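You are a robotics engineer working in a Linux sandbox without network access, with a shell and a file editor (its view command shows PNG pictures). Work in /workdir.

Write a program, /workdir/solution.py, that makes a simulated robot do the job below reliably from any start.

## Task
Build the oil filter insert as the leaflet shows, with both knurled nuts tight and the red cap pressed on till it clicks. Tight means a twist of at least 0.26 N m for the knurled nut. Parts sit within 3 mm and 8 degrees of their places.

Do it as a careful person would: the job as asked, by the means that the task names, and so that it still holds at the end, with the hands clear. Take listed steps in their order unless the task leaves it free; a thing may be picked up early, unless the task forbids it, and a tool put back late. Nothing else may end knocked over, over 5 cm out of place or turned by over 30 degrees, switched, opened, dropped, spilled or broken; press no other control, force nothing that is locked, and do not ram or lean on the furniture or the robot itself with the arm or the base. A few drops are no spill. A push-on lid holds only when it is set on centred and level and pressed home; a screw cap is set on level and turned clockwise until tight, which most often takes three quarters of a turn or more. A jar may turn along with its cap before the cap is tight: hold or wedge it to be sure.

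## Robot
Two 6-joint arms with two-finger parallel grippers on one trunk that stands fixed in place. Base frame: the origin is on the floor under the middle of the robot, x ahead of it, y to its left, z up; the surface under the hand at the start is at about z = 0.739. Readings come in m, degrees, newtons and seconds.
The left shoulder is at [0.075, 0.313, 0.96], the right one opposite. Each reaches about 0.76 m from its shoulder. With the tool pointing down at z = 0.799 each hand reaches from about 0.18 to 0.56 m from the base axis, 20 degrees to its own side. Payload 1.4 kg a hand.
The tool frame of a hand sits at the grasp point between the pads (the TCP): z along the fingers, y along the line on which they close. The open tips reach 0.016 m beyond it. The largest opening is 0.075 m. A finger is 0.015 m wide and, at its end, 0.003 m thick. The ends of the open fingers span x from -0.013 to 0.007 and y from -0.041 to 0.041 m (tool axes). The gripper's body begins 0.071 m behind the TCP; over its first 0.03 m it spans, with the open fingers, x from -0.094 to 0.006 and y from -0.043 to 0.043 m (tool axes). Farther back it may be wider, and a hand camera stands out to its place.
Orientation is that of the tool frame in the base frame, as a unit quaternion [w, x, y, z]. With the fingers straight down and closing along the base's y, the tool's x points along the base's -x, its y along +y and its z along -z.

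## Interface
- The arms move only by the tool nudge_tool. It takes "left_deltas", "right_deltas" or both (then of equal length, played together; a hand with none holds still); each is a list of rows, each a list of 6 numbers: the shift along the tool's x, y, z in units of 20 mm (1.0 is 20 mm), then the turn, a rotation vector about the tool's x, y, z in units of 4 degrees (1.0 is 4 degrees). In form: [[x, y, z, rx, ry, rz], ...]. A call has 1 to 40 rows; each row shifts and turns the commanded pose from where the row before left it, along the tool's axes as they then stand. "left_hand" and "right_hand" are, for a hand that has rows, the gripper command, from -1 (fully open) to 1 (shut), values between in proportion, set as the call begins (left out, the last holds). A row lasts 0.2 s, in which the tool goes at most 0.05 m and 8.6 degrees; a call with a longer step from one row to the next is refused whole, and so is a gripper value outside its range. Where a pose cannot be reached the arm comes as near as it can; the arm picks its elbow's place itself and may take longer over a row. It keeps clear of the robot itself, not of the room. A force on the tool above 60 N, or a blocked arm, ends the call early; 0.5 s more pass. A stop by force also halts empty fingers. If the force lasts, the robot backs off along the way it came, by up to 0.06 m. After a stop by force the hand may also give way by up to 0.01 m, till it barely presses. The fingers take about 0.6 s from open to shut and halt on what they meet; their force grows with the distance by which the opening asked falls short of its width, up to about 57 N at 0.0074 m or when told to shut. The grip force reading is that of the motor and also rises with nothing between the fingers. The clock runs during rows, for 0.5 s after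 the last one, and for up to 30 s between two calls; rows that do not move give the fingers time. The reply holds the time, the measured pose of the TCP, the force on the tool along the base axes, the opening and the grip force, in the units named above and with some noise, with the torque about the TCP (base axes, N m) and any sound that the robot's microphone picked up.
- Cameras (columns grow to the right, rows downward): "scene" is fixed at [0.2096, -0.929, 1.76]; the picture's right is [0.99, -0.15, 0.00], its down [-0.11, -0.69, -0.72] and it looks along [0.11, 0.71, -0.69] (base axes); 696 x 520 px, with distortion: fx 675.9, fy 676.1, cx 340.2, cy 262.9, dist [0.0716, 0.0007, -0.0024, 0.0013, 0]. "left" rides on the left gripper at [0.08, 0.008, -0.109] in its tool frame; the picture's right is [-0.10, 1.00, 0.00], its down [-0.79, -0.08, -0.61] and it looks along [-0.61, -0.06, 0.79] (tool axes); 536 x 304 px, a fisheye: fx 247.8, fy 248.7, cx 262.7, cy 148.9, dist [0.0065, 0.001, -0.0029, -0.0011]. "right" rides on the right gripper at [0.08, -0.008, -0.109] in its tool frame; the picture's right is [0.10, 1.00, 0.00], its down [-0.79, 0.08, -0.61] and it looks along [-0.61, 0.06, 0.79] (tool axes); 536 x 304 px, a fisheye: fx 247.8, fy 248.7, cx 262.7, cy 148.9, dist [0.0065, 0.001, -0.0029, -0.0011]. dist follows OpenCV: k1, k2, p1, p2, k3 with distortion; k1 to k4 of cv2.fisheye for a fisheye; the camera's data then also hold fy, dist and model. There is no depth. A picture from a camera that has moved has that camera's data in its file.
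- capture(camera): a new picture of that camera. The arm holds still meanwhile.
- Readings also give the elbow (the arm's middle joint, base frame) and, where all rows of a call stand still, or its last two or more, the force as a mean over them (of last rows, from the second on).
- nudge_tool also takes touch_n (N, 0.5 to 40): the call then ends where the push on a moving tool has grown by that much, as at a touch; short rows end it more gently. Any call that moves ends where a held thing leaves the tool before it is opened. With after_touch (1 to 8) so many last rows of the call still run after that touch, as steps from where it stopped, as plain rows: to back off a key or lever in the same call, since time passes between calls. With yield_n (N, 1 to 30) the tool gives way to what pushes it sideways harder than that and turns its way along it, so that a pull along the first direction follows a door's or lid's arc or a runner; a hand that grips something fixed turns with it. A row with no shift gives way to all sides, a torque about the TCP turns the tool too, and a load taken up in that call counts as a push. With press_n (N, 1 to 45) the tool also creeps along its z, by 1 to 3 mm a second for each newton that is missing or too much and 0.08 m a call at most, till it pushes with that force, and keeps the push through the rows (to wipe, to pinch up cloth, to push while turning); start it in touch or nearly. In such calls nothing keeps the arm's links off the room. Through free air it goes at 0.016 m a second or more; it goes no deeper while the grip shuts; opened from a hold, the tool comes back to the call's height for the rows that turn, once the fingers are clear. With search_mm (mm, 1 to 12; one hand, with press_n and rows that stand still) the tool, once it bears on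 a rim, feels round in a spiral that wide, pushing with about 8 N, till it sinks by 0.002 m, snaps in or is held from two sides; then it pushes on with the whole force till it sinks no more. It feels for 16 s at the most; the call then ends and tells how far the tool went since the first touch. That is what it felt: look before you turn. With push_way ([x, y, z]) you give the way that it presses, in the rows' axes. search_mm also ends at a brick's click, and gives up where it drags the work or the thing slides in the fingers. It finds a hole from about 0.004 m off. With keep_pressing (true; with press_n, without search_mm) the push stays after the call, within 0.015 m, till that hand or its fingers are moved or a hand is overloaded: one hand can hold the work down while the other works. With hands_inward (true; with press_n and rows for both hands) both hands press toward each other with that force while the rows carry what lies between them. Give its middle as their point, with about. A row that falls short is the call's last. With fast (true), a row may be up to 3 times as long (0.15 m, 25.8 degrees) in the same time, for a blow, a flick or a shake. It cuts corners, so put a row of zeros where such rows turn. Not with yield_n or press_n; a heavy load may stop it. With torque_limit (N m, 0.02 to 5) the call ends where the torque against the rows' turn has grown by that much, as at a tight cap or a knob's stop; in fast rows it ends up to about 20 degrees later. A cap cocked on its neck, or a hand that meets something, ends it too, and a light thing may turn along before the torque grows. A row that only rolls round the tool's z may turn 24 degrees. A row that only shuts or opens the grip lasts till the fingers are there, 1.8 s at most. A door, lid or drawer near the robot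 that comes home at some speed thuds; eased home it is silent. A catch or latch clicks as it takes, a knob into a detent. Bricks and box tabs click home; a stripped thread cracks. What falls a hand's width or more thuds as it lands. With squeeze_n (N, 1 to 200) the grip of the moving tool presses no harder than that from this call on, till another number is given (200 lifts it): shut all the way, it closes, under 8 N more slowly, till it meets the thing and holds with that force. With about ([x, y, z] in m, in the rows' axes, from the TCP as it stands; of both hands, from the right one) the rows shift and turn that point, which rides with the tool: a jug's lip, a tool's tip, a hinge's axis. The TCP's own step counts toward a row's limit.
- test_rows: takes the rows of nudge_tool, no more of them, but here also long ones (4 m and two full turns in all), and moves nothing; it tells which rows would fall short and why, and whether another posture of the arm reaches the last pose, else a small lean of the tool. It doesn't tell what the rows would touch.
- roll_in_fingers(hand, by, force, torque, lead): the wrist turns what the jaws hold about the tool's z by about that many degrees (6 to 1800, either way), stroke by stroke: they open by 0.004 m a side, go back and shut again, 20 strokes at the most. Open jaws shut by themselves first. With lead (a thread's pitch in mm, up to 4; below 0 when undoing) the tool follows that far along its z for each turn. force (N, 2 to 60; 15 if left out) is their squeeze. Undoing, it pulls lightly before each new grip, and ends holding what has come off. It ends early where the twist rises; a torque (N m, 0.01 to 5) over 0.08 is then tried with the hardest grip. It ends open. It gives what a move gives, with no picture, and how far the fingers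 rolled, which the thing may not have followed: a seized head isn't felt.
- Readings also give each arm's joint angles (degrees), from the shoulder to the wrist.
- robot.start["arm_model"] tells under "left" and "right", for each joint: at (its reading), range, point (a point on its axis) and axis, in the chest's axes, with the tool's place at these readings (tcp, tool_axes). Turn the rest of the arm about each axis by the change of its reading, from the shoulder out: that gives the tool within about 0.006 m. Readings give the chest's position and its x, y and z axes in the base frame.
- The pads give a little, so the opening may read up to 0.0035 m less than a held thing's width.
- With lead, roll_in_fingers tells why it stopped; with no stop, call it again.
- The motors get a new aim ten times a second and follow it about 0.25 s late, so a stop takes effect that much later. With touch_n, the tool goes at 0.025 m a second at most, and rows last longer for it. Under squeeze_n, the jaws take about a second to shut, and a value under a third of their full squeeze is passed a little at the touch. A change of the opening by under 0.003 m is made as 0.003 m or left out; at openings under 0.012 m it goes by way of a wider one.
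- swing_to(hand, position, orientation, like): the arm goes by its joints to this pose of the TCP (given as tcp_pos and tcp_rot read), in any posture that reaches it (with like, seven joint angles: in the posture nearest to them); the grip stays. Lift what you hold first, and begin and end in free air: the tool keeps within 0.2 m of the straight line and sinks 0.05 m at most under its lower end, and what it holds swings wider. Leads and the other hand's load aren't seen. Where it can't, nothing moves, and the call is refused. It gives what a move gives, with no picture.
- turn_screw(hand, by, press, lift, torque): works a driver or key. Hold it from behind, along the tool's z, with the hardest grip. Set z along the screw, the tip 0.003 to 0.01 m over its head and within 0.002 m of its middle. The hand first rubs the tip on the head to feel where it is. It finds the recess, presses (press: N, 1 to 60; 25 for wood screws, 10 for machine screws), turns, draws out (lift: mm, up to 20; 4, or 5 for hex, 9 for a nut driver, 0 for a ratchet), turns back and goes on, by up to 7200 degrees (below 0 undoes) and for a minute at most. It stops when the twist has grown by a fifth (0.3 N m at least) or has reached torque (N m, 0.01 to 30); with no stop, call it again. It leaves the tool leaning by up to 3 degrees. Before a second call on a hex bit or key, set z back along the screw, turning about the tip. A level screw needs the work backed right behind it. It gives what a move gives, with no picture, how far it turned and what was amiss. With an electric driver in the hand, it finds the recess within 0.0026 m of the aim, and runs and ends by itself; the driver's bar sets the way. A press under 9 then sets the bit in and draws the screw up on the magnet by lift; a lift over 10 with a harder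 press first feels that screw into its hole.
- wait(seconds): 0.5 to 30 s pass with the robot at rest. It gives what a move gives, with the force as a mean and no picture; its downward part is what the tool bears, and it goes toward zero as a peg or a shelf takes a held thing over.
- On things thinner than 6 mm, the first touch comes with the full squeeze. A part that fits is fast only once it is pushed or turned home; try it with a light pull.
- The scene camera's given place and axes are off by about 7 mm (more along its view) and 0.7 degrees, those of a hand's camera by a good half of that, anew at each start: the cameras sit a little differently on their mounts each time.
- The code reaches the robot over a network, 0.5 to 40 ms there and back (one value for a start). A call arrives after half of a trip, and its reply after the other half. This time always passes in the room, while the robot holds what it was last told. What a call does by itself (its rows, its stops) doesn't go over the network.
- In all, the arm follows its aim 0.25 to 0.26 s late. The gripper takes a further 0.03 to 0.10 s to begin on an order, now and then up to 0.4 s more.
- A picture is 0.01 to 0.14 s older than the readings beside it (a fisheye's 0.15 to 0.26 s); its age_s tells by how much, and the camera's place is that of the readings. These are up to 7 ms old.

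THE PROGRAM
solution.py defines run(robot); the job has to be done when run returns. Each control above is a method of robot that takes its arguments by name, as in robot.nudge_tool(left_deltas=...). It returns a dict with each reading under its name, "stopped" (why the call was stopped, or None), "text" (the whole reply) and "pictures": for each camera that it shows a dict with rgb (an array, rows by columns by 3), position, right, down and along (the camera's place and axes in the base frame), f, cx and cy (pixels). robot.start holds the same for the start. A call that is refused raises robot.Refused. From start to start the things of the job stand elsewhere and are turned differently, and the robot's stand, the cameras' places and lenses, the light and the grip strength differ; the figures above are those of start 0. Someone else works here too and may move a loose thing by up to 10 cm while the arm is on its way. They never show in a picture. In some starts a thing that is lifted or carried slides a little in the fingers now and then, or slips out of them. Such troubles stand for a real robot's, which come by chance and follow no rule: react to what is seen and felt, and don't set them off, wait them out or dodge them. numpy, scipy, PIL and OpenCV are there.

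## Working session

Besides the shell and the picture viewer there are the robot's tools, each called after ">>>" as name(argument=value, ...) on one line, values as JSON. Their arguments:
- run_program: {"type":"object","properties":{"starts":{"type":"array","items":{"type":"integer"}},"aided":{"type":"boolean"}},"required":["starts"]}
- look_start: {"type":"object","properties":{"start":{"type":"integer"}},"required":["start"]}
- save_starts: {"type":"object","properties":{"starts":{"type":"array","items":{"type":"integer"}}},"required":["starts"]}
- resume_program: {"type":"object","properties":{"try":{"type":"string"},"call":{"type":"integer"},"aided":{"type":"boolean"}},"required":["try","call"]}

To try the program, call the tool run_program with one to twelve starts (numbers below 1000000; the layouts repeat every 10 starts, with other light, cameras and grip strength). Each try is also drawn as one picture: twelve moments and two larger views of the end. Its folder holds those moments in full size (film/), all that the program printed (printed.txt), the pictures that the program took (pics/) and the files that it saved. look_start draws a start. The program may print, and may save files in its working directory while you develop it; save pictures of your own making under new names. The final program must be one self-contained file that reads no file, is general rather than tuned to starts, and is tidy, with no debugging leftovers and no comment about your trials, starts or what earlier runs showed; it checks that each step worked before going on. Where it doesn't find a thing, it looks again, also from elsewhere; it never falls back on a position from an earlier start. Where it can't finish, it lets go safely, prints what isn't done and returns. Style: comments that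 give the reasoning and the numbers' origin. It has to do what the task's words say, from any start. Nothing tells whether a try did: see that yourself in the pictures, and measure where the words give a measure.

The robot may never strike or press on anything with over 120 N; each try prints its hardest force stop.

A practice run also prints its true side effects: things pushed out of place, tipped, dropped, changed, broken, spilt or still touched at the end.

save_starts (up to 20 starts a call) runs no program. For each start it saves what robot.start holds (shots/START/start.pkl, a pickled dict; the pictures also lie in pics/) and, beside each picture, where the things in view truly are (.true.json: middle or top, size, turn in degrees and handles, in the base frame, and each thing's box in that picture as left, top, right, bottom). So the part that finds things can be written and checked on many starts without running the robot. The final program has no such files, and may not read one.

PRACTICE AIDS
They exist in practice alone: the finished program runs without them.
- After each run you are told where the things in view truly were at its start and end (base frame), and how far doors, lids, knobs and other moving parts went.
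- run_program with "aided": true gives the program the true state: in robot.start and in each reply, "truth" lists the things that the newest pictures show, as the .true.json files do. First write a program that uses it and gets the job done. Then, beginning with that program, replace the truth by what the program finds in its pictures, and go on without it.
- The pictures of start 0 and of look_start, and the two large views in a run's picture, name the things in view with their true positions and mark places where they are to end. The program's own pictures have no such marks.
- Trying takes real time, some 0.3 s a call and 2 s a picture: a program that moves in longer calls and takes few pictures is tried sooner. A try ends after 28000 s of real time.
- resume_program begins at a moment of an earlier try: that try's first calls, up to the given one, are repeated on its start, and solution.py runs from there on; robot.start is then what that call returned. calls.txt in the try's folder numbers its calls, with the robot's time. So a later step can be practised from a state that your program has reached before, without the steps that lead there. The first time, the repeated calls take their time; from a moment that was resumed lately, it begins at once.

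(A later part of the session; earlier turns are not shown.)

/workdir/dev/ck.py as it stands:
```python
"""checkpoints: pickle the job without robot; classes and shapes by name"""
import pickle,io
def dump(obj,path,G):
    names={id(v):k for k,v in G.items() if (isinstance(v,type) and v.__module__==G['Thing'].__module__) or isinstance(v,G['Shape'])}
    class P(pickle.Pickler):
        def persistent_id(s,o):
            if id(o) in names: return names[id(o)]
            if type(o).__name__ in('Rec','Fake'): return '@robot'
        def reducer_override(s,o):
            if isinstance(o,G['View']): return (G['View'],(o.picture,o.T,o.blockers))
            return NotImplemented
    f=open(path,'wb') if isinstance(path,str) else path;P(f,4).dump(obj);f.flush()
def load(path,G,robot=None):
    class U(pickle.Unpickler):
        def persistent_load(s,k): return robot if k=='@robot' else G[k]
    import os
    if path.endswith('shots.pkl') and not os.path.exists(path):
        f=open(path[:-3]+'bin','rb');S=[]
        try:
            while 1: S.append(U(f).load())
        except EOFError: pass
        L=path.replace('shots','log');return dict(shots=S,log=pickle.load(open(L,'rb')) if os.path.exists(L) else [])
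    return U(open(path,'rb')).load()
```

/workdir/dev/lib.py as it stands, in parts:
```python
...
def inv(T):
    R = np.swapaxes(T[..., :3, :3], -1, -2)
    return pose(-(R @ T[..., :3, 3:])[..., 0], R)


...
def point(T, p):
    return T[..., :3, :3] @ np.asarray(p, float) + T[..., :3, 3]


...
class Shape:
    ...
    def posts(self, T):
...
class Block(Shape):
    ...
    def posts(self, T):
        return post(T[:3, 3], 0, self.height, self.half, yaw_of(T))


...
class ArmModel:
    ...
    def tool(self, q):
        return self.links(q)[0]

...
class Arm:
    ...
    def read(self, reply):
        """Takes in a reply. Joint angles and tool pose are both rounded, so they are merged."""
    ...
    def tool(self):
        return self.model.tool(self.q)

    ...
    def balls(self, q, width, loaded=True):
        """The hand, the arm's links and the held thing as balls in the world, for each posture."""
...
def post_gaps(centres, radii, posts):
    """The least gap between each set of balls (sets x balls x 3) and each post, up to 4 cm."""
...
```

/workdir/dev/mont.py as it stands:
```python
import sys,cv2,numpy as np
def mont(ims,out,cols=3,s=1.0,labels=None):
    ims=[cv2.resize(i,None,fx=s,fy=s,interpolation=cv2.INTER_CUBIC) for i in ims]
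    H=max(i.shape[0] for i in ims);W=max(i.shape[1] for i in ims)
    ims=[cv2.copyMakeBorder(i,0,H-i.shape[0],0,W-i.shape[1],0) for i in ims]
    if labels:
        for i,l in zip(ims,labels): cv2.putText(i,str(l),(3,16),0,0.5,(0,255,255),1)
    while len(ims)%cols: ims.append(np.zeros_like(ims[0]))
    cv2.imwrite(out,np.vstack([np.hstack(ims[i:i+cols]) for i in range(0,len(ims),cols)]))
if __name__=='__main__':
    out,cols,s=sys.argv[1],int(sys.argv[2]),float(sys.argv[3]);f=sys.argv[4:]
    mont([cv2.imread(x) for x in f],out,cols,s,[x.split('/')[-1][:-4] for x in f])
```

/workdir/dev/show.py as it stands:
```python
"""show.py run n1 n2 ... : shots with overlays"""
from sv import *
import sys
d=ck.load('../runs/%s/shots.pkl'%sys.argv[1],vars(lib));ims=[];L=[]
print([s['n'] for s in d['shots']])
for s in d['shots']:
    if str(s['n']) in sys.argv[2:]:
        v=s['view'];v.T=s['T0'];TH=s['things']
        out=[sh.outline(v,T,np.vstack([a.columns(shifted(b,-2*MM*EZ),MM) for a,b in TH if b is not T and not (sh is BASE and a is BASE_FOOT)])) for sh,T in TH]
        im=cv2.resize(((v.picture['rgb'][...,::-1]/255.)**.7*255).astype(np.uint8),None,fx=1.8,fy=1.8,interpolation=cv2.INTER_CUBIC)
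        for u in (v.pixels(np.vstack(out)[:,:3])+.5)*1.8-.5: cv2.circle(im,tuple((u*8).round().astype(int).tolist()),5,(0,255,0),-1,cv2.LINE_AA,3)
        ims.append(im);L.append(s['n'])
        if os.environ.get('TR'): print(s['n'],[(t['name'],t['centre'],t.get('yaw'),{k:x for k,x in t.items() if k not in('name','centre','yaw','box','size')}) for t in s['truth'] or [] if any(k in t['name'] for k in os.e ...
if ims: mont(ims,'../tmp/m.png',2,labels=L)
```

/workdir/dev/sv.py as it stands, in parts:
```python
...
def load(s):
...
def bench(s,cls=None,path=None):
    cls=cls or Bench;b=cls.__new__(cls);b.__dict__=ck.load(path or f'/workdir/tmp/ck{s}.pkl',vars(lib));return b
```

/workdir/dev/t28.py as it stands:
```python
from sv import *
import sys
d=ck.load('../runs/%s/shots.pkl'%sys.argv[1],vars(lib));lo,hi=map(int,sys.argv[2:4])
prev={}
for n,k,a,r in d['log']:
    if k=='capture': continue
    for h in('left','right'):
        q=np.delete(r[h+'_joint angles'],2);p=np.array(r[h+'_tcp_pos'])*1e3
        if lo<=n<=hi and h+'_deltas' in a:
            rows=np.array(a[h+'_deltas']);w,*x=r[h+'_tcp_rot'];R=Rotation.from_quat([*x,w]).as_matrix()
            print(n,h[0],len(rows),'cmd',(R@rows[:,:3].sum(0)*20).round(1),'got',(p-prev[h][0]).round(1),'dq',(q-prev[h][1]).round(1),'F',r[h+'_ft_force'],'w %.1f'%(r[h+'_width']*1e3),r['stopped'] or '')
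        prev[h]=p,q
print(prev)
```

```bash
cd /workdir/dev && sed -i 's/^print(prev)//' t28.py; python t28.py 033_start36 215 224 | cut -c1-170; echo; python t28.py 033_start34 156 163| cut -c1-170; echo; python t28.py 033_start33 156 165| cut -c1-170; echo; python t28.py 033_start39 157 176| cut -c1-170; echo; python t28.py 033_start35 126 146| cut -c1-170; sed -n 4,6p ../runs/033_start36/log.txt
```

```text
215 r 9 cmd [-1.2  2.2 -6. ] got [-0.9  1.3 -6.2] dq [ 0.1  0.1  1.3 -1.4 -0.1  0.1] F [0.5, 0.5, -0.3] w 20.7 
216 r 9 cmd [-0.9  1.4 -6.2] got [-0.7  0.2 -6.3] dq [ 0.   0.   1.4 -1.6 -0.1  0.3] F [-0.4, 1.0, 0.8] w 20.7 
217 r 9 cmd [-0.  -0.1 -6.3] got [ 0.   0.  -7.7] dq [ 0.   0.4  0.9 -1.2  0.   0. ] F [-1.5, 0.2, -0.4] w 20.7 
218 r 4 cmd [ 0.6 -0.6  4.7] got [ 0.3 -0.2  0.6] dq [ 0.  -0.1  0.4 -0.6  0.  -0.1] F [1.1, 0.8, -1.4] w 20.7 
219 r 4 cmd [-3.4 -1.7 -6.7] got [-0.9 -0.6  0.3] dq [ 0.  -0.2  0.2  0.2  0.2  0. ] F [-0.4, -0.9, 0.0] w 20.7 
220 r 4 cmd [ 0.2 -0.5 -4.5] got [ 0.8  0.  -1. ] dq [-0.1  0.5 -1.   0.8 -0.2 -0.3] F [-0.8, 0.6, 0.1] w 20.7 
221 r 4 cmd [0. 0. 0.] got [-0.4  0.1 -1.8] dq [ 0.1  0.   0.4 -0.3  0.   0. ] F [1.0, 0.5, 0.6] w 30.7 
222 r 10 cmd [-29.1 -23.   38.3] got [-28.3 -25.1  31.2] dq [ -1.2 -11.2  13.   -1.4  -0.3  -0.8] F [2.2, 1.4, -0.6] w 31.1 

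156 l 4 cmd [ 1.1  0.9 -0.5] got [0.4 0.5 0. ] dq [-0.1  0.   0.   0.   0.  -0.1] F [-0.5, -0.2, -1.5] w 17.3 
157 l 9 cmd [ -1.3  -0.4 -11.3] got [ 0.1 -0.7 -7. ] dq [ 0.1  0.1  1.4 -1.7  0.   0. ] F [-1.0, 0.0, -1.9] w 17.3 
158 l 9 cmd [-2.  -2.6 -7. ] got [-0.8 -1.4 -7.8] dq [ 0.1  0.4  1.1 -1.4  0.  -0.2] F [0.2, -0.2, -1.8] w 17.3 
159 l 9 cmd [ 0.2  0.5 -7.8] got [ 0.2  0.2 -7.7] dq [ 0.   0.4  1.2 -1.6  0.   0.1] F [-0.5, -0.6, -0.8] w 17.3 
160 l 9 cmd [ 1.5  2.4 -7.8] got [ 1.5  0.9 -6.9] dq [-0.1  0.6  0.4 -0.9  0.2  0.2] F [1.3, -1.4, -0.6] w 17.3 
161 l 4 cmd [3.3 0.3 1.2] got [1.2 0.4 0. ] dq [-0.2  0.   0.1 -0.2 -0.2 -0.1] F [-1.6, 1.1, -1.1] w 17.3 
162 l 6 cmd [ -6.5   4.2 -11.2] got [3.  0.  1.2] dq [-0.1  0.  -0.1 -0.5  0.4 -0.2] F [-0.4, -0.6, 0.3] w 17.0 
163 l 4 cmd [-1.  -0.1 -0.3] got [13.  -8.6 19.3] dq [-0.3 -0.8 -1.9 -1.2 -0.8 -0.3] F [4.9, -3.8, 1.7] w 9.6 stopped in row 4 (left hand): the force on the tool passed i

156 l 9 cmd [-0.5  0.6 -6.1] got [-1.5 -0.2 -7.7] dq [ 0.1  0.   1.8 -2.1  0.   0.4] F [0.5, -0.3, -1.4] w 17.2 
157 l 9 cmd [-1.5 -3.3 -7.6] got [-0.7 -1.4 -6.4] dq [ 0.1  0.7  0.5 -0.9  0.   0.2] F [-0.5, 0.2, -0.9] w 17.2 
158 l 9 cmd [-0.3 -0.3 -6.5] got [ 0.  -0.2 -5.6] dq [ 0.1  0.2  1.1 -1.6 -0.1 -0.3] F [0.4, 0.1, -0.9] w 17.2 
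159 l 9 cmd [ 0.4  1.3 -5.6] got [ 0.5  0.5 -6.2] dq [ 0.   0.8  0.3 -0.9  0.2 -0.2] F [0.6, 0.1, 0.1] w 17.2 
160 l 9 cmd [-0.1  0.1 -6.4] got [ 0.6 -0.4 -4. ] dq [ 0.   0.4  0.4 -0.9  0.   0. ] F [-0.7, -0.3, 0.5] w 17.2 
161 l 4 cmd [ 2.  -1.5  3.8] got [ 6.2 -4.1  4.4] dq [ 0.1  0.2 -1.2 -0.2 -0.2  0.3] F [-0.6, 1.4, -1.7] w 16.7 
162 l 6 cmd [-7.3  3.1 -9.4] got [ 7.5 -2.2  3.7] dq [-0.1 -0.1 -0.2 -1.5  0.1  0.2] F [6.5, -3.9, 2.6] w 9.0 
163 l 4 cmd [4.6 0.5 0.6] got [ 2.5 -0.4 -1.1] dq [ 0.   2.3 -4.1  3.9  0.2  0. ] F [-1.2, 0.3, 0.7] w 9.0 
164 l 4 cmd [1.5 0.8 0.1] got [1.2 0.  0.1] dq [ 0.   0.7 -1.1  1.1  0.1  0.1] F [-1.1, -0.2, 1.2] w 9.0 
165 l 4 cmd [-1.3 -4.4  0.1] got [-0.2 -2.  -0.2] dq [ 0.2  0.4 -0.8  0.8 -0.3 -0.4] F [-1.6, 0.5, 1.3] w 9.0 

157 l 4 cmd [ 2.8  4.2 -5. ] got [ 2.8  1.  -1.8] dq [-0.2  0.3 -0.1 -0.4  0.2  0. ] F [-0.4, -1.1, -1.7] w 17.3 
158 l 4 cmd [-1.7 -1.6 -3.1] got [-0.5 -0.3 -5.6] dq [ 0.2  0.1  1.  -1.2  0.3 -0.2] F [0.7, 0.2, -2.3] w 17.3 
159 l 9 cmd [-2.8 -3.4 -7.8] got [-2.2 -1.9 -7.7] dq [ 0.1  0.1  1.5 -1.4 -0.4  0.1] F [1.5, -2.2, -2.7] w 17.3 
160 l 9 cmd [-0.2  0.  -7.6] got [ 0.7 -1.  -6.4] dq [ 0.1  0.8 -0.2 -0.4  0.1  0.1] F [-0.9, 1.3, -3.0] w 17.3 
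161 l 9 cmd [ 0.5  1.1 -6.3] got [-0.1  0.9 -7. ] dq [ 0.   0.2  1.2 -1.4  0.4  0.2] F [-1.4, 1.3, -1.1] w 17.3 
162 l 9 cmd [-0.2  0.  -7.1] got [ 0.5 -0.9 -2.5] dq [ 0.1  0.3  0.2 -0.5  0.1  0. ] F [0.1, 0.4, -0.7] w 17.3 
163 l 4 cmd [ 1.7 -0.6 11.6] got [-0.7  0.9  0.4] dq [-0.1 -0.3  0.4  0.  -0.1  0. ] F [-1.7, 1.2, -3.1] w 17.3 
164 l 6 cmd [ -7.5   5.  -15. ] got [ 0.   0.7 -0.8] dq [-0.1  0.1 -0.2  0.3 -0.2  0. ] F [-0.4, 0.1, -1.8] w 17.3 
165 l 6 cmd [10.  -2.9 15.6] got [2.4 0.5 0.9] dq [-0.2 -0.1  0.3 -0.7 -0.3 -0.2] F [-1.7, 0.0, -3.6] w 17.3 
166 l 9 cmd [ -2.8   1.3 -14.1] got [-0.6 -0.4 -0.7] dq [ 0.1 -0.1  0.5 -0.5  0.  -0.1] F [1.3, -1.4, 1.8] w 17.3 
167 l 4 cmd [-1.  -4.4 13.5] got [-1.  -1.7  3.9] dq [ 0.1  0.  -1.1  1.1 -0.1 -0.2] F [-3.4, 2.3, -2.9] w 17.3 
168 l 8 cmd [-14.7  10.1 -30.1] got [-1.2  0.5 -4.8] dq [ 0.   0.3  0.4 -0.2 -0.1  0. ] F [2.3, -1.8, 1.1] w 17.3 
169 l 12 cmd [16.7 -8.  30.5] got [1.8 0.  1.7] dq [ 0.1  0.1 -0.3 -0.1  0.6  0.1] F [0.0, 0.6, -4.2] w 17.3 
170 l 9 cmd [ -1.9   2.4 -13.5] got [ 0.2  0.7 -0.6] dq [-0.1 -0.4  1.1 -0.9  0.   0.4] F [2.8, -2.1, 1.7] w 17.3 
171 l 4 cmd [ 0.7 -2.  13.7] got [-0.7 -0.2  3.5] dq [ 0.  -0.1 -0.8  1.  -0.2 -0.2] F [0.6, -1.4, -1.9] w 17.3 
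172 l 10 cmd [-22.2  14.8 -44.9] got [-1.3  1.3 -5.2] dq [ 0.   0.5 -0.2  0.5  0.1  0.1] F [0.1, -1.2, 3.6] w 17.3 
173 l 17 cmd [ 20.7 -16.8  44.6] got [ 1.  -2.3  2.8] dq [ 0.1 -0.3  0.3 -0.8 -0.1  0. ] F [-1.5, 2.0, -4.2] w 17.3 
174 l 12 cmd [ 2.8  4.8 32.1] got [ 1.   2.6 28.6] dq [-0.3 -0.8 -5.1  6.1 -0.3 -0.2] F [-0.5, 0.0, -3.7] w 17.3 
175 l 7 cmd [-2.5  0.6 17.7] got [-2.3  1.  21.5] dq [ 0.  -0.5 -4.1  4.9  0.  -0.1] F [9.3, -6.5, -1.3] w 17.3 

126 l 4 cmd [2.2 0.1 0.6] got [-0.2  0.4 -5.4] dq [ 0.  -0.1  1.4 -1.3  0.2  0.4] F [-0.7, 1.4, -1.7] w 34.1 
127 l 4 cmd [ 1.8  1.2 -0.8] got [2.3 0.2 1.3] dq [-0.1 -0.3  0.3 -0.6  0.  -0.3] F [2.0, -1.4, -1.3] w 34.1 
128 l 4 cmd [-0.9  0.7 -6.4] got [-0.6  0.7 -3.4] dq [-0.1  0.1  0.7 -0.6 -0.2  0. ] F [0.9, -1.2, -0.6] w 34.1 
129 l 9 cmd [-0.  -0.8 -7.9] got [-0.2 -0.7 -0.7] dq [ 0.  -0.3  0.9 -0.7  0.   0.1] F [1.8, -0.4, 3.4] w 34.1 
130 l 4 cmd [-0.6 -4.4 12.7] got [-0.8 -2.7  2.6] dq [ 0.2  0.5 -1.8  1.3 -0.3  0.2] F [-2.8, 2.5, -1.3] w 34.1 
131 l 6 cmd [-4.7  2.7 -9.6] got [-1.7  0.7 -2.4] dq [ 0.1 -0.3  1.1 -0.6  0.1  0.1] F [-1.8, 0.9, -0.1] w 34.1 
132 l 4 cmd [ 6.6 -1.7 10.4] got [ 4.  -1.1  5.4] dq [ 0.   0.  -1.   0.1  0.3 -0.1] F [-2.2, 1.7, -2.4] w 34.1 
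133 l 6 cmd [0.9 4.6 8. ] got [0.6 2.8 6.9] dq [-0.3  0.  -1.6  2.   0.2 -0.1] F [-1.4, 0.7, -1.0] w 34.1 
134 l 7 cmd [-2.2 -1.1 21.4] got [-2.7  0.7 19.8] dq [ 0.1  0.2 -5.1  5.4 -0.2 -0.2] F [-1.1, 0.0, -2.6] w 34.1 
137 l 7 cmd [ -0.5   3.  -29.6] got [ -0.1   1.8 -27.9] dq [-0.3  0.3  5.7 -5.5 -0.2  0.1] F [2.1, -2.6, 0.0] w 34.1 
138 l 4 cmd [-0.2 -4.1  6.5] got [-0.3 -1.4  1.8] dq [ 0.4 -0.5  0.6 -0.4  0.5 -0.2] F [0.4, -0.1, -0.7] w 34.1 
139 l 4 cmd [-2.2 -1.2 -7.5] got [-0.8 -1.2 -4.1] dq [ 0.   0.   0.9 -1.  -0.3  0.3] F [2.7, -2.0, -0.5] w 34.1 
140 l 4 cmd [ 0.4  0.3 -1. ] got [-0.4  0.  -0.1] dq [ 0.   0.   0.   0.2  0.  -0.2] F [-1.8, 1.7, -1.0] w 34.1 
141 l 9 cmd [ 1.1  0.9 -7.2] got [ 2.2 -0.9 -1.7] dq [ 0.   0.4 -0.3 -0.6  0.  -0.1] F [1.2, -1.0, 0.5] w 34.1 
142 l 4 cmd [ 3.1  1.8 11.6] got [1.2 2.1 5.1] dq [-0.3 -0.2 -0.6  0.9  0.  -0.1] F [-2.5, 0.7, -1.3] w 34.1 
143 l 6 cmd [-4.8  2.7 -9.5] got [-2.8  1.2 -5. ] dq [ 0.1  0.2  0.6  0.  -0.1  0. ] F [0.7, -0.5, 0.6] w 34.1 
144 l 4 cmd [ 5.  -4.3 10.4] got [ 3.6 -1.9  5.7] dq [-0.1 -0.4 -0.4 -0.4 -0.1  0. ] F [-2.6, 1.6, -1.0] w 34.1 
145 l 6 cmd [-1.2  1.2  8.1] got [-0.7  0.7  6.7] dq [ 0.   0.  -1.5  1.8  0.1 -0.1] F [-0.9, 0.6, -1.7] w 34.1 
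146 l 7 cmd [-1.5 -1.9 18.6] got [-0.4 -1.9 23. ] dq [ 0.2  2.  -9.4  7.6  0.   0.2] F [-4.3, 1.1, -1.5] w 34.1 
168 candl l 50/98  seen -0.4,-0.3,0.4 89 at 0.2,-0.0,-0.9 grip 0.2,-1.1,-0.4 79 B grip 0.4,0.6,-0.4 85  hover 0.2,0.8,19.6 end -0.5,1.2,-0.1 askew 0.26 seen -1.6,1.2,-0.1 87
195 candl r 45/98  seen 1.5,1.6,0.5 84 at 0.3,-0.3,-0.0 grip 0.3,0.6,-1.4 83 B grip 0.1,-0.4,-0.2 76  hover 0.8,-1.0,20.0 end -0.6,-0.2,-0.1 askew 0.29 askew 0.11 seen -1.2,2.5,-0.7 69
224 candl l 40/98  seen -0.3,0.1,0.4 88 at 0.1,-0.6,0.4 grip -0.2,-0.4,0.0 76 B grip 0.1,-0.5,-0.3 79  hover 0.2,-0.4,17.7 end -0.0,0.5,0.1 askew 0.11 seen -0.2,-0.1,-0.1 81
```

```bash
cd /workdir/dev && cat > t49.py <<'E'
"""t49.py run lo hi : nearest ball/post pairs"""
from sv import *
import sys,glob,re
run=sys.argv[1];lo,hi=map(int,sys.argv[2:4])
ns=[int(re.findall(r'ck(\d+)',f)[0]) for f in glob.glob('../runs/%s/ck*.pkl'%run)];b=bench(0,Job,'../runs/%s/ck%d.pkl'%(run,max(n for n in ns if n<=lo)))
d=ck.load('../runs/%s/shots.pkl'%run,vars(lib));sh=[s for s in d['shots'] if s['n']<=lo][-1]
arm=b.arms[sh['arm']=='right'];TH=[t for k,t in enumerate(sh['things']) if k!=sh['k']]
P=[(s.name,p) for s,T in TH for p in s.posts(T)]+[('fence',p) for p in b.posts(arm)[:1+len(b.fences)]]
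for n,k,a,r in d['log']:
    if lo<=n<=hi and k=='nudge_tool':
        arm.read(r);c,rad=arm.balls(arm.q,arm.width);G=post_gaps(c[:,None],np.zeros(1),np.array([p for _,p in P]))-rad[:,None];G[G+rad[:,None]>.0399]=1
        out=[]
        for j in np.argsort(G.min(0))[:2]:
            i=G[:,j].argmin();out.append('%s(%.0f,%.0f,%.0f) %.1f ball %s'%(P[j][0],*P[j][1][[0,1,6]]*1e3,G[i,j]*1e3,(point(inv(arm.tool),c[i])*1e3).round()))
        print(n,(arm.tool[:3,3]*1e3).round(1),*out)
E
python t49.py 033_start39 162 162;python t49.py 033_start39 172 176; echo; python t49.py 033_start36 217 222; echo; python t49.py 033_start34 160 162; echo;python t49.py 033_start33 160 161; python show.py 033_start39 155 177 >/dev/null; cp ../tmp/m.png ../tmp/m1.png;python show.py 033_start34 152 166 | cut -c1-10; python -c "
import cv2,numpy as np
cv2.imwrite('../tmp/m.png',np.vstack([cv2.imread('../tmp/m1.png'),cv2.imread('../tmp/m.png')]))"
```

```text
162 [  0.2  -0.1 123. ] rod(0,60,162) 16.6 ball [  1.  38. -70.] rod(0,60,156) 18.4 ball [ -4.  20. -52.]
172 [ -0.7   2.3 121.4] rod(0,60,162) 15.2 ball [ -5.  20. -52.] rod(0,60,156) 16.4 ball [ -5.  20. -52.]
173 [  0.1   0.  124.1] rod(0,60,162) 16.8 ball [ -5.  20. -52.] rod(0,60,156) 18.4 ball [ -5.  20. -52.]
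174 [  1.2   1.7 152.5] rod(0,60,162) 27.4 ball [ -1.  17. -36.] rod(0,60,156) 30.9 ball [ -1.  17. -36.]
175 [ -1.    2.6 174.1] base(0,0,40) 1000.0 ball [ 3. 10. 15.] base(0,0,8) 1000.0 ball [ 3. 10. 15.]

217 [ 55.5 -17.1 121.6] shaft(0,0,187) 1.9 ball [-15.  28. -84.] shaft(0,0,177) 3.6 ball [-15.  28. -84.]
218 [ 56.  -17.2 122.1] shaft(0,0,187) 2.1 ball [-15.  28. -84.] shaft(0,0,177) 3.9 ball [-15.  28. -84.]
219 [ 55.1 -17.9 122.5] shaft(0,0,187) 2.6 ball [-15.  28. -84.] shaft(0,0,177) 4.4 ball [-15.  28. -84.]
220 [ 55.8 -17.9 121.5] shaft(0,0,187) 2.5 ball [-15.  28. -84.] shaft(0,0,177) 4.0 ball [-15.  28. -84.]
221 [ 55.3 -17.9 119.7] shaft(0,0,164) 0.9 ball [ -5.  27. -52.] candle(57,19,140) 1.7 ball [-21.  18.  -6.]
222 [ 28.1 -43.8 151.6] rod(-0,-60,162) 14.5 ball [  1.  21. -25.] rod(-0,-60,156) 17.1 ball [  1.  21. -25.]

160 [ -0.5  -0.3 118.3] rod(0,60,162) 23.3 ball [  1.  38. -70.] rod(0,60,156) 24.9 ball [ -5.  20. -52.]
161 [  0.6   0.3 118.4] rod(0,60,162) 22.2 ball [  1.  38. -70.] rod(0,60,156) 23.9 ball [ -5.  20. -52.]
162 [  3.7   0.4 119.6] rod(0,60,162) 21.7 ball [  1.  38. -70.] rod(0,60,156) 23.7 ball [ -5.  20. -52.]

160 [ -0.4  -1.3 119.6] rod(0,60,162) 16.3 ball [  1.  38. -70.] rod(-0,-60,162) 20.6 ball [-48. -17. -36.]
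161 [  5.5  -5.7 124.1] rod(0,60,162) 21.4 ball [  1.  38. -70.] rod(-0,-60,162) 22.2 ball [-36. -16. -36.]
[7, 10, 13
```

View /workdir/tmp/m.png

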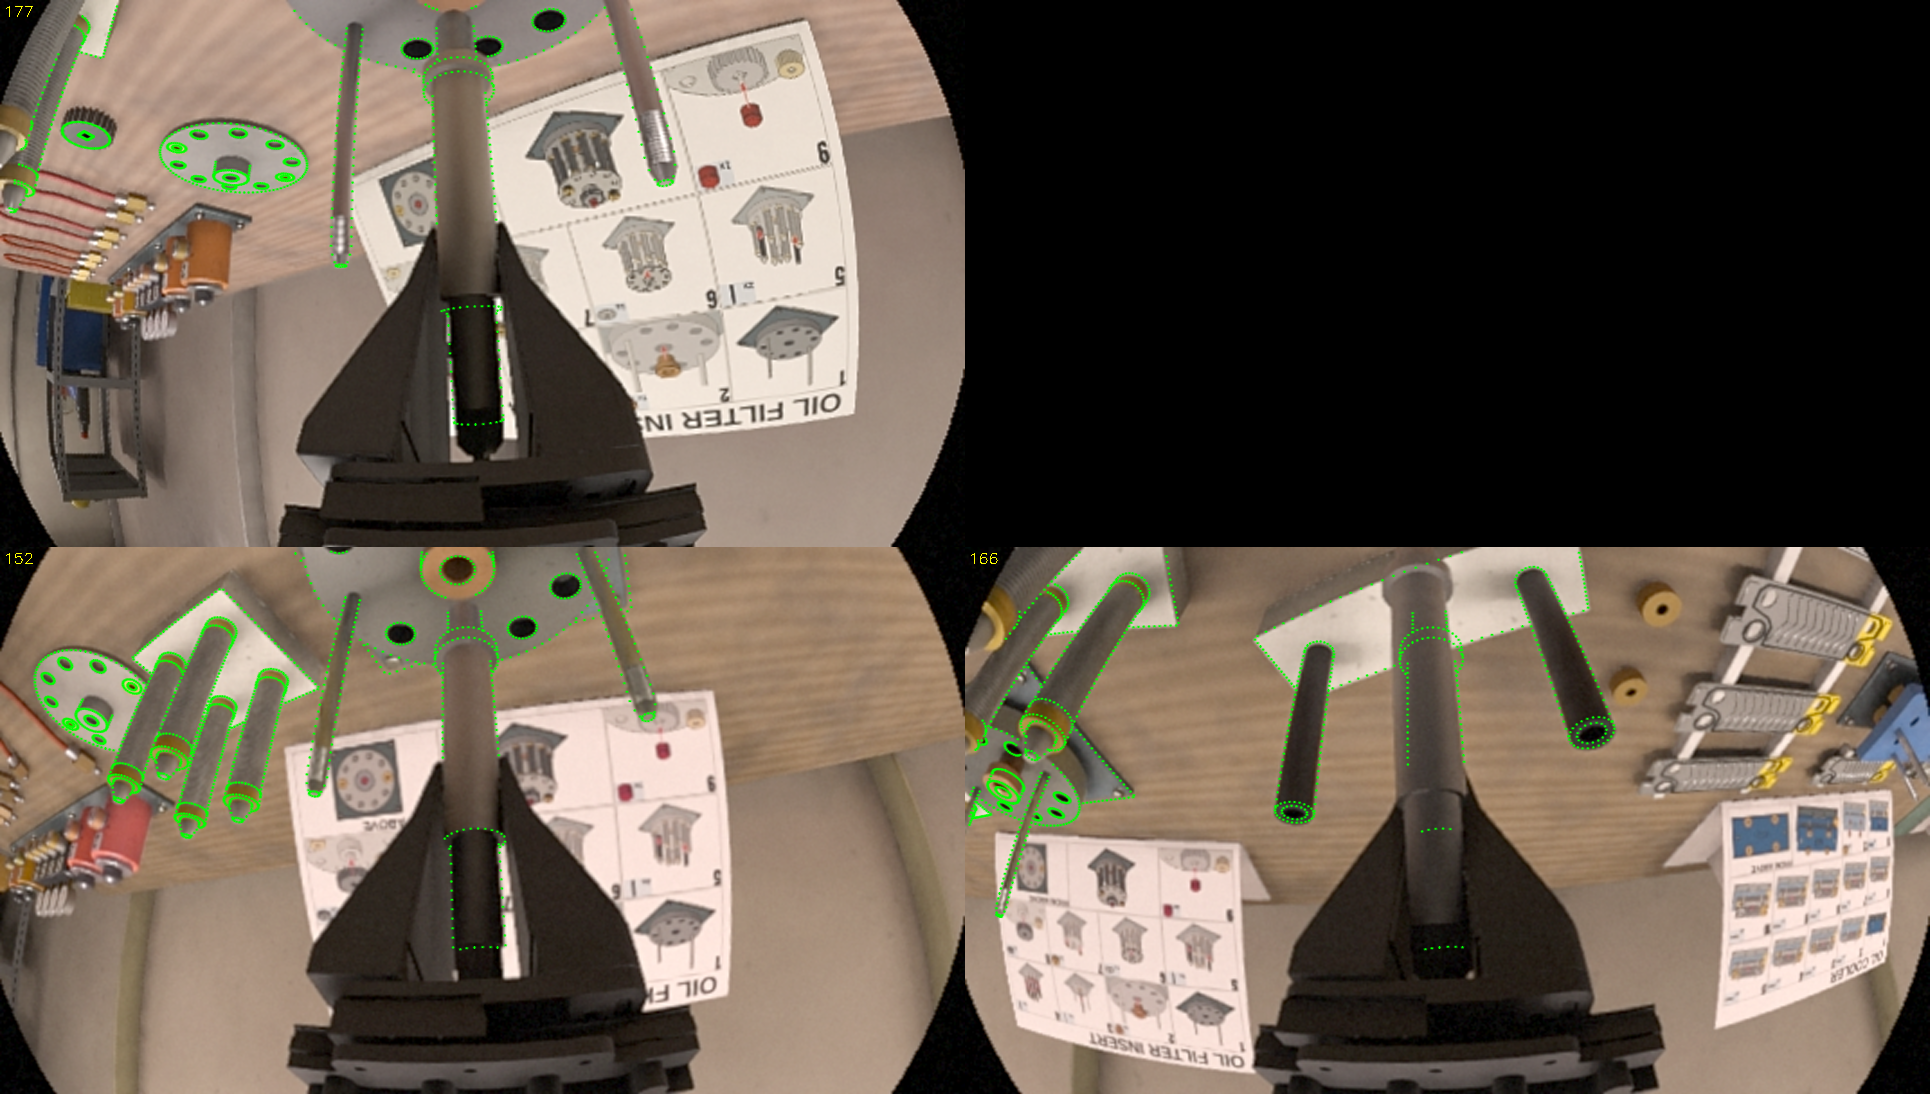

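```bash
cd /workdir/dev && cat > t50.py <<'E'
import pickle,sys
run=sys.argv[1];lo,hi=map(int,sys.argv[2:4]);names=sys.argv[4].split(',');last=None
for n,k,a,r in pickle.load(open('../runs/%s/log.pkl'%run,'rb')):
    if lo<=n<=hi and r.get('truth'):
        cur=[(t['centre'],t.get('yaw'),t.get('tilt')) for t in r['truth'] if any(w in t['name'] for w in names)]
        if cur!=last: print(n,k[:5],*cur)
        last=cur
E
python t50.py 033_start33 135 170 bush,drive; echo; python t50.py 033_start34 150 170 bush,drive; echo;  python t50.py 033_start39 150 200 bush,drive; echo; python t50.py 033_start35 109 260 bush; python t28.py 033_start35 682 687 | cut -c1-150; python t28.py 033_start37 874 880 | cut -c1-150
```

```text
135 nudge ([0.47, 0.142, 0.768], -4.0, 0) ([0.372, 0.52, 0.817], -94.0, 0)
144 nudge ([0.47, 0.142, 0.768], -4.0, 0) ([0.373, 0.52, 0.817], -95.0, 0)
146 nudge ([0.47, 0.142, 0.768], -4.0, 0) ([0.372, 0.519, 0.851], -95.0, 0)
149 nudge ([0.47, 0.142, 0.768], -4.0, 0) ([0.47, 0.144, 0.896], -176.0, 0)
152 nudge ([0.47, 0.142, 0.768], -4.0, 0) ([0.47, 0.143, 0.871], -176.0, 1)
153 nudge ([0.47, 0.142, 0.768], -4.0, 0) ([0.469, 0.14, 0.868], -177.0, 0)
154 nudge ([0.47, 0.142, 0.768], -4.0, 0) ([0.47, 0.142, 0.868], -177.0, 0)
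155 nudge ([0.47, 0.142, 0.768], -4.0, 0) ([0.471, 0.141, 0.867], -177.0, 0)
156 nudge ([0.47, 0.142, 0.768], -4.0, 0) ([0.47, 0.141, 0.86], -176.0, 0)
157 nudge ([0.47, 0.141, 0.768], -4.0, 0) ([0.469, 0.141, 0.853], -176.0, 0)
158 nudge ([0.47, 0.141, 0.768], -4.0, 0) ([0.469, 0.141, 0.847], -176.0, 0)
159 nudge ([0.471, 0.141, 0.768], -4.0, 0) ([0.47, 0.141, 0.841], -177.0, 0)
160 nudge ([0.471, 0.141, 0.768], -4.0, 0) ([0.471, 0.141, 0.837], -177.0, 0)
161 nudge ([0.47, 0.142, 0.768], -121.0, 0) ([0.469, 0.141, 0.839], -146.0, 1)
162 nudge ([0.469, 0.142, 0.768], 22.0, 0) ([0.467, 0.144, 0.837], -144.0, 2)
163 nudge ([0.469, 0.142, 0.768], 22.0, 0) ([0.469, 0.143, 0.837], -144.0, 1)
164 nudge ([0.469, 0.142, 0.768], 22.0, 0) ([0.47, 0.143, 0.837], -144.0, 1)
165 nudge ([0.469, 0.142, 0.768], 22.0, 0) ([0.47, 0.143, 0.837], -145.0, 1)
166 nudge ([0.469, 0.142, 0.768], 22.0, 0) ([0.469, 0.143, 0.837], -145.0, 0)
167 nudge ([0.469, 0.142, 0.768], 22.0, 0) ([0.469, 0.143, 0.837], -144.0, 0)

150 nudge ([0.477, -0.004, 0.773], -97.0, 0) ([0.477, -0.002, 0.902], -94.0, 0)
153 nudge ([0.477, -0.004, 0.773], -97.0, 0) ([0.474, -0.003, 0.875], -94.0, 0)
154 nudge ([0.477, -0.004, 0.773], -97.0, 0) ([0.478, -0.006, 0.875], -94.0, 0)
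155 nudge ([0.477, -0.004, 0.773], -97.0, 0) ([0.476, -0.005, 0.871], -94.0, 0)
157 nudge ([0.477, -0.004, 0.773], -97.0, 0) ([0.476, -0.005, 0.865], -94.0, 0)
158 nudge ([0.476, -0.005, 0.773], -97.0, 0) ([0.476, -0.005, 0.857], -95.0, 0)
159 nudge ([0.477, -0.005, 0.773], -97.0, 0) ([0.476, -0.005, 0.849], -95.0, 0)
160 nudge ([0.477, -0.005, 0.773], -97.0, 0) ([0.477, -0.005, 0.842], -94.0, 0)
161 nudge ([0.477, -0.005, 0.773], -97.0, 0) ([0.478, -0.005, 0.842], -94.0, 0)
162 nudge ([0.477, -0.005, 0.773], -106.0, 0) ([0.476, -0.002, 0.843], -75.0, 2)
163 nudge ([0.467, -0.009, 0.791], -150.0, 4) ([0.473, -0.008, 0.86], 21.0, 4)
164 nudge ([0.454, 0.036, 0.79], 172.0, 0) ([0.391, 0.373, 0.874], 41.0, 13)
167 nudge ([0.454, 0.036, 0.79], 172.0, 0) ([0.393, 0.374, 0.874], 41.0, 13)
170 nudge ([0.454, 0.036, 0.79], 172.0, 0) ([0.393, 0.373, 0.874], 41.0, 13)

150 wait ([0.56, -0.041, 0.778], -69.0, 0) ([0.524, 0.349, 0.863], -53.0, 1)
152 nudge ([0.56, -0.041, 0.778], -69.0, 0) ([0.562, -0.04, 0.908], -84.0, 0)
155 nudge ([0.56, -0.041, 0.778], -69.0, 0) ([0.559, -0.04, 0.872], -82.0, 0)
156 nudge ([0.56, -0.041, 0.778], -69.0, 0) ([0.56, -0.042, 0.878], -83.0, 0)
157 nudge ([0.56, -0.041, 0.778], -69.0, 0) ([0.562, -0.042, 0.876], -82.0, 1)
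158 nudge ([0.561, -0.041, 0.778], -69.0, 0) ([0.562, -0.041, 0.87], -82.0, 0)
159 nudge ([0.56, -0.042, 0.778], -69.0, 0) ([0.56, -0.042, 0.863], -83.0, 0)
160 nudge ([0.561, -0.042, 0.778], -70.0, 0) ([0.561, -0.043, 0.856], -83.0, 0)
161 nudge ([0.561, -0.042, 0.778], -70.0, 0) ([0.56, -0.043, 0.849], -82.0, 0)
162 nudge ([0.561, -0.042, 0.778], -70.0, 0) ([0.561, -0.043, 0.847], -82.0, 0)
163 nudge ([0.561, -0.042, 0.778], -70.0, 0) ([0.56, -0.042, 0.847], -82.0, 0)
164 nudge ([0.56, -0.042, 0.778], -70.0, 0) ([0.56, -0.042, 0.847], -82.0, 0)
165 nudge ([0.561, -0.042, 0.778], -70.0, 0) ([0.562, -0.042, 0.847], -82.0, 0)
166 nudge ([0.561, -0.042, 0.778], -70.0, 0) ([0.562, -0.042, 0.847], -83.0, 0)
167 nudge ([0.561, -0.042, 0.778], -70.0, 0) ([0.562, -0.042, 0.85], -83.0, 0)
168 nudge ([0.56, -0.042, 0.778], -70.0, 0) ([0.56, -0.042, 0.847], -83.0, 0)
169 nudge ([0.561, -0.042, 0.778], -69.0, 0) ([0.562, -0.043, 0.847], -82.0, 0)
170 nudge ([0.561, -0.042, 0.778], -69.0, 0) ([0.561, -0.042, 0.847], -82.0, 0)
171 nudge ([0.561, -0.042, 0.778], -69.0, 0) ([0.561, -0.043, 0.85], -82.0, 0)
172 nudge ([0.56, -0.041, 0.778], -69.0, 0) ([0.56, -0.041, 0.847], -82.0, 0)
173 nudge ([0.561, -0.042, 0.778], -69.0, 0) ([0.561, -0.043, 0.848], -82.0, 0)
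174 nudge ([0.56, -0.042, 0.778], -69.0, 0) ([0.561, -0.043, 0.876], -83.0, 0)
175 nudge ([0.56, -0.042, 0.778], -69.0, 0) ([0.559, -0.041, 0.897], -83.0, 1)
178 nudge ([0.56, -0.042, 0.778], -69.0, 0) ([0.56, -0.041, 0.876], -82.0, 1)
179 nudge ([0.56, -0.042, 0.778], -69.0, 0) ([0.559, -0.042, 0.876], -82.0, 1)
180 nudge ([0.56, -0.042, 0.778], -69.0, 0) ([0.56, -0.041, 0.875], -82.0, 1)
181 nudge ([0.56, -0.042, 0.778], -69.0, 0) ([0.56, -0.041, 0.874], -82.0, 1)
182 nudge ([0.561, -0.042, 0.778], -69.0, 0) ([0.561, -0.042, 0.867], -82.0, 1)
183 nudge ([0.561, -0.042, 0.778], -69.0, 0) ([0.561, -0.042, 0.86], -82.0, 1)
184 nudge ([0.561, -0.042, 0.778], -69.0, 0) ([0.561, -0.042, 0.856], -82.0, 1)
185 nudge ([0.57, -0.041, 0.778], 34.0, 0) ([0.569, -0.047, 0.877], -79.0, 3)
186 nudge ([0.571, -0.041, 0.778], 93.0, 0) ([0.561, -0.042, 0.874], -79.0, 6)
187 nudge ([0.569, -0.046, 0.779], 143.0, 2) ([0.559, -0.041, 0.874], -80.0, 8)
188 nudge ([0.563, -0.044, 0.778], 153.0, 1) ([0.563, -0.043, 0.875], -80.0, 8)
189 nudge ([0.558, -0.047, 0.778], 119.0, 1) ([0.568, -0.046, 0.886], -80.0, 8)
190 nudge ([0.558, -0.047, 0.778], 119.0, 1) ([0.562, -0.044, 0.884], -81.0, 10)
191 nudge ([0.558, -0.047, 0.778], 119.0, 1) ([0.557, -0.04, 0.874], -81.0, 12)
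192 nudge ([0.558, -0.047, 0.778], 119.0, 1) ([0.562, -0.043, 0.873], -80.0, 10)
193 nudge ([0.555, -0.046, 0.778], 132.0, 1) ([0.566, -0.047, 0.88], -80.0, 9)
194 nudge ([0.555, -0.044, 0.778], 84.0, 1) ([0.56, -0.044, 0.877], -81.0, 11)
195 nudge ([0.556, -0.045, 0.778], 71.0, 1) ([0.562, -0.044, 0.89], -81.0, 17)
196 nudge ([0.555, -0.044, 0.778], 52.0, 2) ([0.566, -0.043, 0.892], -81.0, 16)
197 nudge ([0.555, -0.044, 0.778], 52.0, 2) ([0.564, -0.042, 0.884], -81.0, 17)
198 nudge ([0.555, -0.044, 0.778], 52.0, 2) ([0.564, -0.042, 0.882], -81.0, 17)
199 nudge ([0.555, -0.044, 0.778], 52.0, 2) ([0.559, -0.037, 0.867], -82.0, 20)
200 nudge ([0.555, -0.044, 0.778], 52.0, 2) ([0.554, -0.033, 0.859], -81.0, 19)

109 captu ([0.608, 0.251, 0.752], -173.0, 0)
117 nudge ([0.608, 0.25, 0.752], -173.0, 0)
118 nudge ([0.609, 0.25, 0.752], -173.0, 0)
119 nudge ([0.605, 0.25, 0.755], -173.0, 1)
122 nudge ([0.542, 0.017, 0.825], 166.0, 2)
125 nudge ([0.536, 0.019, 0.799], 166.0, 2)
126 nudge ([0.536, 0.019, 0.794], 166.0, 2)
127 nudge ([0.538, 0.018, 0.795], 166.0, 1)
128 nudge ([0.537, 0.018, 0.792], 166.0, 1)
129 nudge ([0.537, 0.017, 0.792], 166.0, 1)
130 nudge ([0.537, 0.016, 0.793], 166.0, 1)
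131 nudge ([0.536, 0.016, 0.792], 166.0, 1)
132 nudge ([0.539, 0.015, 0.796], 166.0, 0)
133 nudge ([0.538, 0.017, 0.803], 166.0, 1)
134 nudge ([0.534, 0.019, 0.822], 166.0, 2)
137 nudge ([0.535, 0.019, 0.795], 166.0, 2)
138 nudge ([0.536, 0.02, 0.797], 166.0, 2)
139 nudge ([0.536, 0.019, 0.793], 166.0, 1)
140 nudge ([0.535, 0.019, 0.793], 166.0, 2)
141 nudge ([0.538, 0.017, 0.791], 166.0, 1)
142 nudge ([0.537, 0.018, 0.796], 165.0, 1)
143 nudge ([0.535, 0.019, 0.792], 165.0, 2)
144 nudge ([0.539, 0.017, 0.797], 165.0, 1)
145 nudge ([0.537, 0.018, 0.803], 166.0, 1)
146 nudge ([0.535, 0.019, 0.825], 166.0, 2)
149 nudge ([0.535, 0.019, 0.794], 166.0, 2)
150 nudge ([0.536, 0.017, 0.8], 166.0, 2)
151 nudge ([0.533, 0.017, 0.793], 166.0, 2)
152 nudge ([0.535, 0.016, 0.793], 166.0, 2)
153 nudge ([0.536, 0.016, 0.792], 166.0, 2)
154 nudge ([0.536, 0.016, 0.794], 166.0, 2)
155 nudge ([0.534, 0.017, 0.792], 166.0, 2)
156 nudge ([0.535, 0.017, 0.793], 166.0, 2)
157 nudge ([0.536, 0.017, 0.801], 166.0, 2)
158 nudge ([0.533, 0.019, 0.825], 166.0, 2)
161 nudge ([0.533, 0.021, 0.792], 166.0, 3)
162 nudge ([0.536, 0.02, 0.797], 166.0, 2)
163 nudge ([0.538, 0.019, 0.799], 166.0, 2)
164 nudge ([0.537, 0.019, 0.795], 166.0, 2)
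165 nudge ([0.538, 0.02, 0.791], 166.0, 2)
167 nudge ([0.538, 0.02, 0.795], 166.0, 2)
168 nudge ([0.536, 0.02, 0.791], 166.0, 2)
169 nudge ([0.539, 0.019, 0.794], 166.0, 2)
170 nudge ([0.538, 0.02, 0.802], 166.0, 2)
171 nudge ([0.532, 0.022, 0.818], 166.0, 3)
174 nudge ([0.535, 0.016, 0.799], 166.0, 2)
175 nudge ([0.535, 0.017, 0.798], 166.0, 2)
176 nudge ([0.535, 0.017, 0.796], 166.0, 2)
177 nudge ([0.534, 0.018, 0.792], 166.0, 2)
178 nudge ([0.536, 0.017, 0.792], 165.0, 1)
179 nudge ([0.535, 0.018, 0.794], 165.0, 2)
180 nudge ([0.534, 0.018, 0.792], 165.0, 2)
181 nudge ([0.537, 0.015, 0.795], 166.0, 1)
182 nudge ([0.535, 0.016, 0.802], 166.0, 1)
183 nudge ([0.534, 0.018, 0.822], 161.0, 2)
186 nudge ([0.536, 0.017, 0.798], 161.0, 2)
187 nudge ([0.537, 0.016, 0.8], 161.0, 2)
188 nudge ([0.536, 0.018, 0.792], 161.0, 2)
189 nudge ([0.538, 0.018, 0.792], 161.0, 2)
190 nudge ([0.538, 0.018, 0.791], 161.0, 2)
191 nudge ([0.539, 0.017, 0.794], 161.0, 2)
192 nudge ([0.538, 0.018, 0.791], 161.0, 2)
193 nudge ([0.539, 0.016, 0.791], 161.0, 2)
194 nudge ([0.538, 0.017, 0.8], 161.0, 2)
195 nudge ([0.532, 0.02, 0.821], 165.0, 2)
198 nudge ([0.535, 0.021, 0.795], 166.0, 2)
199 nudge ([0.538, 0.021, 0.798], 166.0, 1)
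200 nudge ([0.538, 0.02, 0.797], 166.0, 1)
201 nudge ([0.536, 0.021, 0.792], 166.0, 2)
202 nudge ([0.539, 0.019, 0.792], 166.0, 1)
203 nudge ([0.538, 0.02, 0.796], 166.0, 2)
204 nudge ([0.536, 0.02, 0.792], 166.0, 2)
205 nudge ([0.538, 0.019, 0.792], 166.0, 2)
206 nudge ([0.536, 0.02, 0.798], 166.0, 2)
207 nudge ([0.534, 0.018, 0.823], 166.0, 2)
210 nudge ([0.532, 0.017, 0.792], 166.0, 3)
211 nudge ([0.536, 0.015, 0.802], 166.0, 2)
212 nudge ([0.535, 0.016, 0.795], 166.0, 2)
213 nudge ([0.535, 0.016, 0.793], 166.0, 2)
214 nudge ([0.537, 0.015, 0.792], 165.0, 1)
215 nudge ([0.535, 0.016, 0.794], 165.0, 2)
216 nudge ([0.534, 0.018, 0.792], 165.0, 2)
217 nudge ([0.537, 0.016, 0.793], 165.0, 2)
218 nudge ([0.535, 0.016, 0.801], 166.0, 2)
219 nudge ([0.534, 0.018, 0.824], 166.0, 2)
222 nudge ([0.535, 0.02, 0.795], 166.0, 3)
223 nudge ([0.537, 0.02, 0.795], 165.0, 2)
224 nudge ([0.538, 0.019, 0.795], 165.0, 2)
225 nudge ([0.538, 0.02, 0.793], 165.0, 2)
226 nudge ([0.541, 0.019, 0.792], 165.0, 2)
227 nudge ([0.539, 0.02, 0.793], 165.0, 2)
228 nudge ([0.538, 0.02, 0.791], 166.0, 2)
229 nudge ([0.539, 0.019, 0.793], 165.0, 2)
230 nudge ([0.539, 0.019, 0.803], 166.0, 2)
231 nudge ([0.533, 0.021, 0.82], 166.0, 2)
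234 nudge ([0.533, 0.019, 0.796], 165.0, 2)
235 nudge ([0.535, 0.02, 0.796], 165.0, 2)
236 nudge ([0.535, 0.018, 0.796], 165.0, 1)
237 nudge ([0.536, 0.018, 0.794], 165.0, 1)
238 nudge ([0.536, 0.018, 0.792], 165.0, 1)
239 nudge ([0.537, 0.018, 0.792], 165.0, 1)
240 nudge ([0.536, 0.019, 0.795], 165.0, 1)
241 nudge ([0.534, 0.019, 0.792], 165.0, 2)
242 nudge ([0.536, 0.018, 0.792], 165.0, 1)
243 nudge ([0.536, 0.018, 0.803], 165.0, 1)
244 nudge ([0.534, 0.018, 0.819], 165.0, 6)
247 nudge ([0.538, 0.013, 0.797], 165.0, 2)
248 nudge ([0.54, 0.014, 0.799], 164.0, 2)
249 nudge ([0.543, 0.013, 0.798], 165.0, 1)
250 nudge ([0.54, 0.015, 0.793], 165.0, 2)
251 nudge ([0.54, 0.016, 0.787], 165.0, 2)
252 nudge ([0.54, 0.016, 0.78], 165.0, 2)
253 nudge ([0.54, 0.016, 0.775], 165.0, 2)
256 nudge ([0.54, 0.016, 0.775], 165.0, 0)
682 r 6 cmd [  0.9   2.8 -14.3] got [  1.5   1.9 -22.2] dq [ 0.2 -1.5  8.2 -7.4  0.5  0. ] F [3.6, 3.1, -3.3] w 34.5 
683 r 5 cmd [ -1.    1.6 -11.4] got [ -1.7   1.5 -10. ] dq [ 0.1 -1.2  4.5 -4.  -0.5  0.1] F [1.0, 0.4, -5.1] w 34.5 
684 r 4 cmd [ 1.9 -0.  -5.6] got [1.9 0.  0.6] dq [ 0.   0.1 -0.2 -0.2  0.4 -0.2] F [-0.8, -1.6, -4.1] w 34.5 
685 r 4 cmd [-1.4 -1.3 -5.9] got [-0.2 -0.5 -5.7] dq [ 0.1  0.5  0.2 -0.2  0.2  0. ] F [-1.3, -1.7, -4.3] w 34.5 
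686 r 9 cmd [-0.7  1.1 -7.5] got [ 4.5  1.  -3. ] dq [ 0.   0.1  1.2 -2.4  0.8 -0.3] F [-2.0, -3.0, 6.0] w 38.7 
687 r 4 cmd [ 1.2 -1.2  6.6] got [-4.   0.7  2.8] dq [ 0.  -0.4 -0.2  1.1 -1.   0. ] F [1.1, 0.0, 0.4] w 0.0 stopped in row 2 (right hand): the force 
874 l 4 cmd [-0.3 -0.6 -2.3] got [-0.1 -0.5 -4.3] dq [ 0.   0.   0.8 -0.7  0.   0. ] F [1.7, -0.4, 1.5] w 0.0 
875 l 4 cmd [ 0.2  0.3 -0.1] got [ 0.   0.5 -1.2] dq [ 0.   0.   0.2 -0.2  0.1  0.5] F [-1.7, 1.2, -1.1] w 0.0 
876 l 7 cmd [ 1.   1.9 -3.9] got [ 1.8  1.  -3.8] dq [-0.2 -0.4  1.7 -1.6 -0.2 -0.4] F [3.2, -1.0, 1.3] w 0.0 
877 l 7 cmd [ -6.3   3.1 -13.5] got [-1.4 -0.1 -1. ] dq [ 0.1 -0.2  0.5 -0.2  0.2  0. ] F [-9.1, 3.7, -1.2] w 0.0 
880 l 6 cmd [-3.8  1.8 -9.1] got [ 2.8 -3.3  8.2] dq [ 0.2 -0.6 -0.6 -0.5  0.   0.1] F [-6.7, 3.1, -2.9] w 0.0 stopped in row 5 (left hand): the force
```

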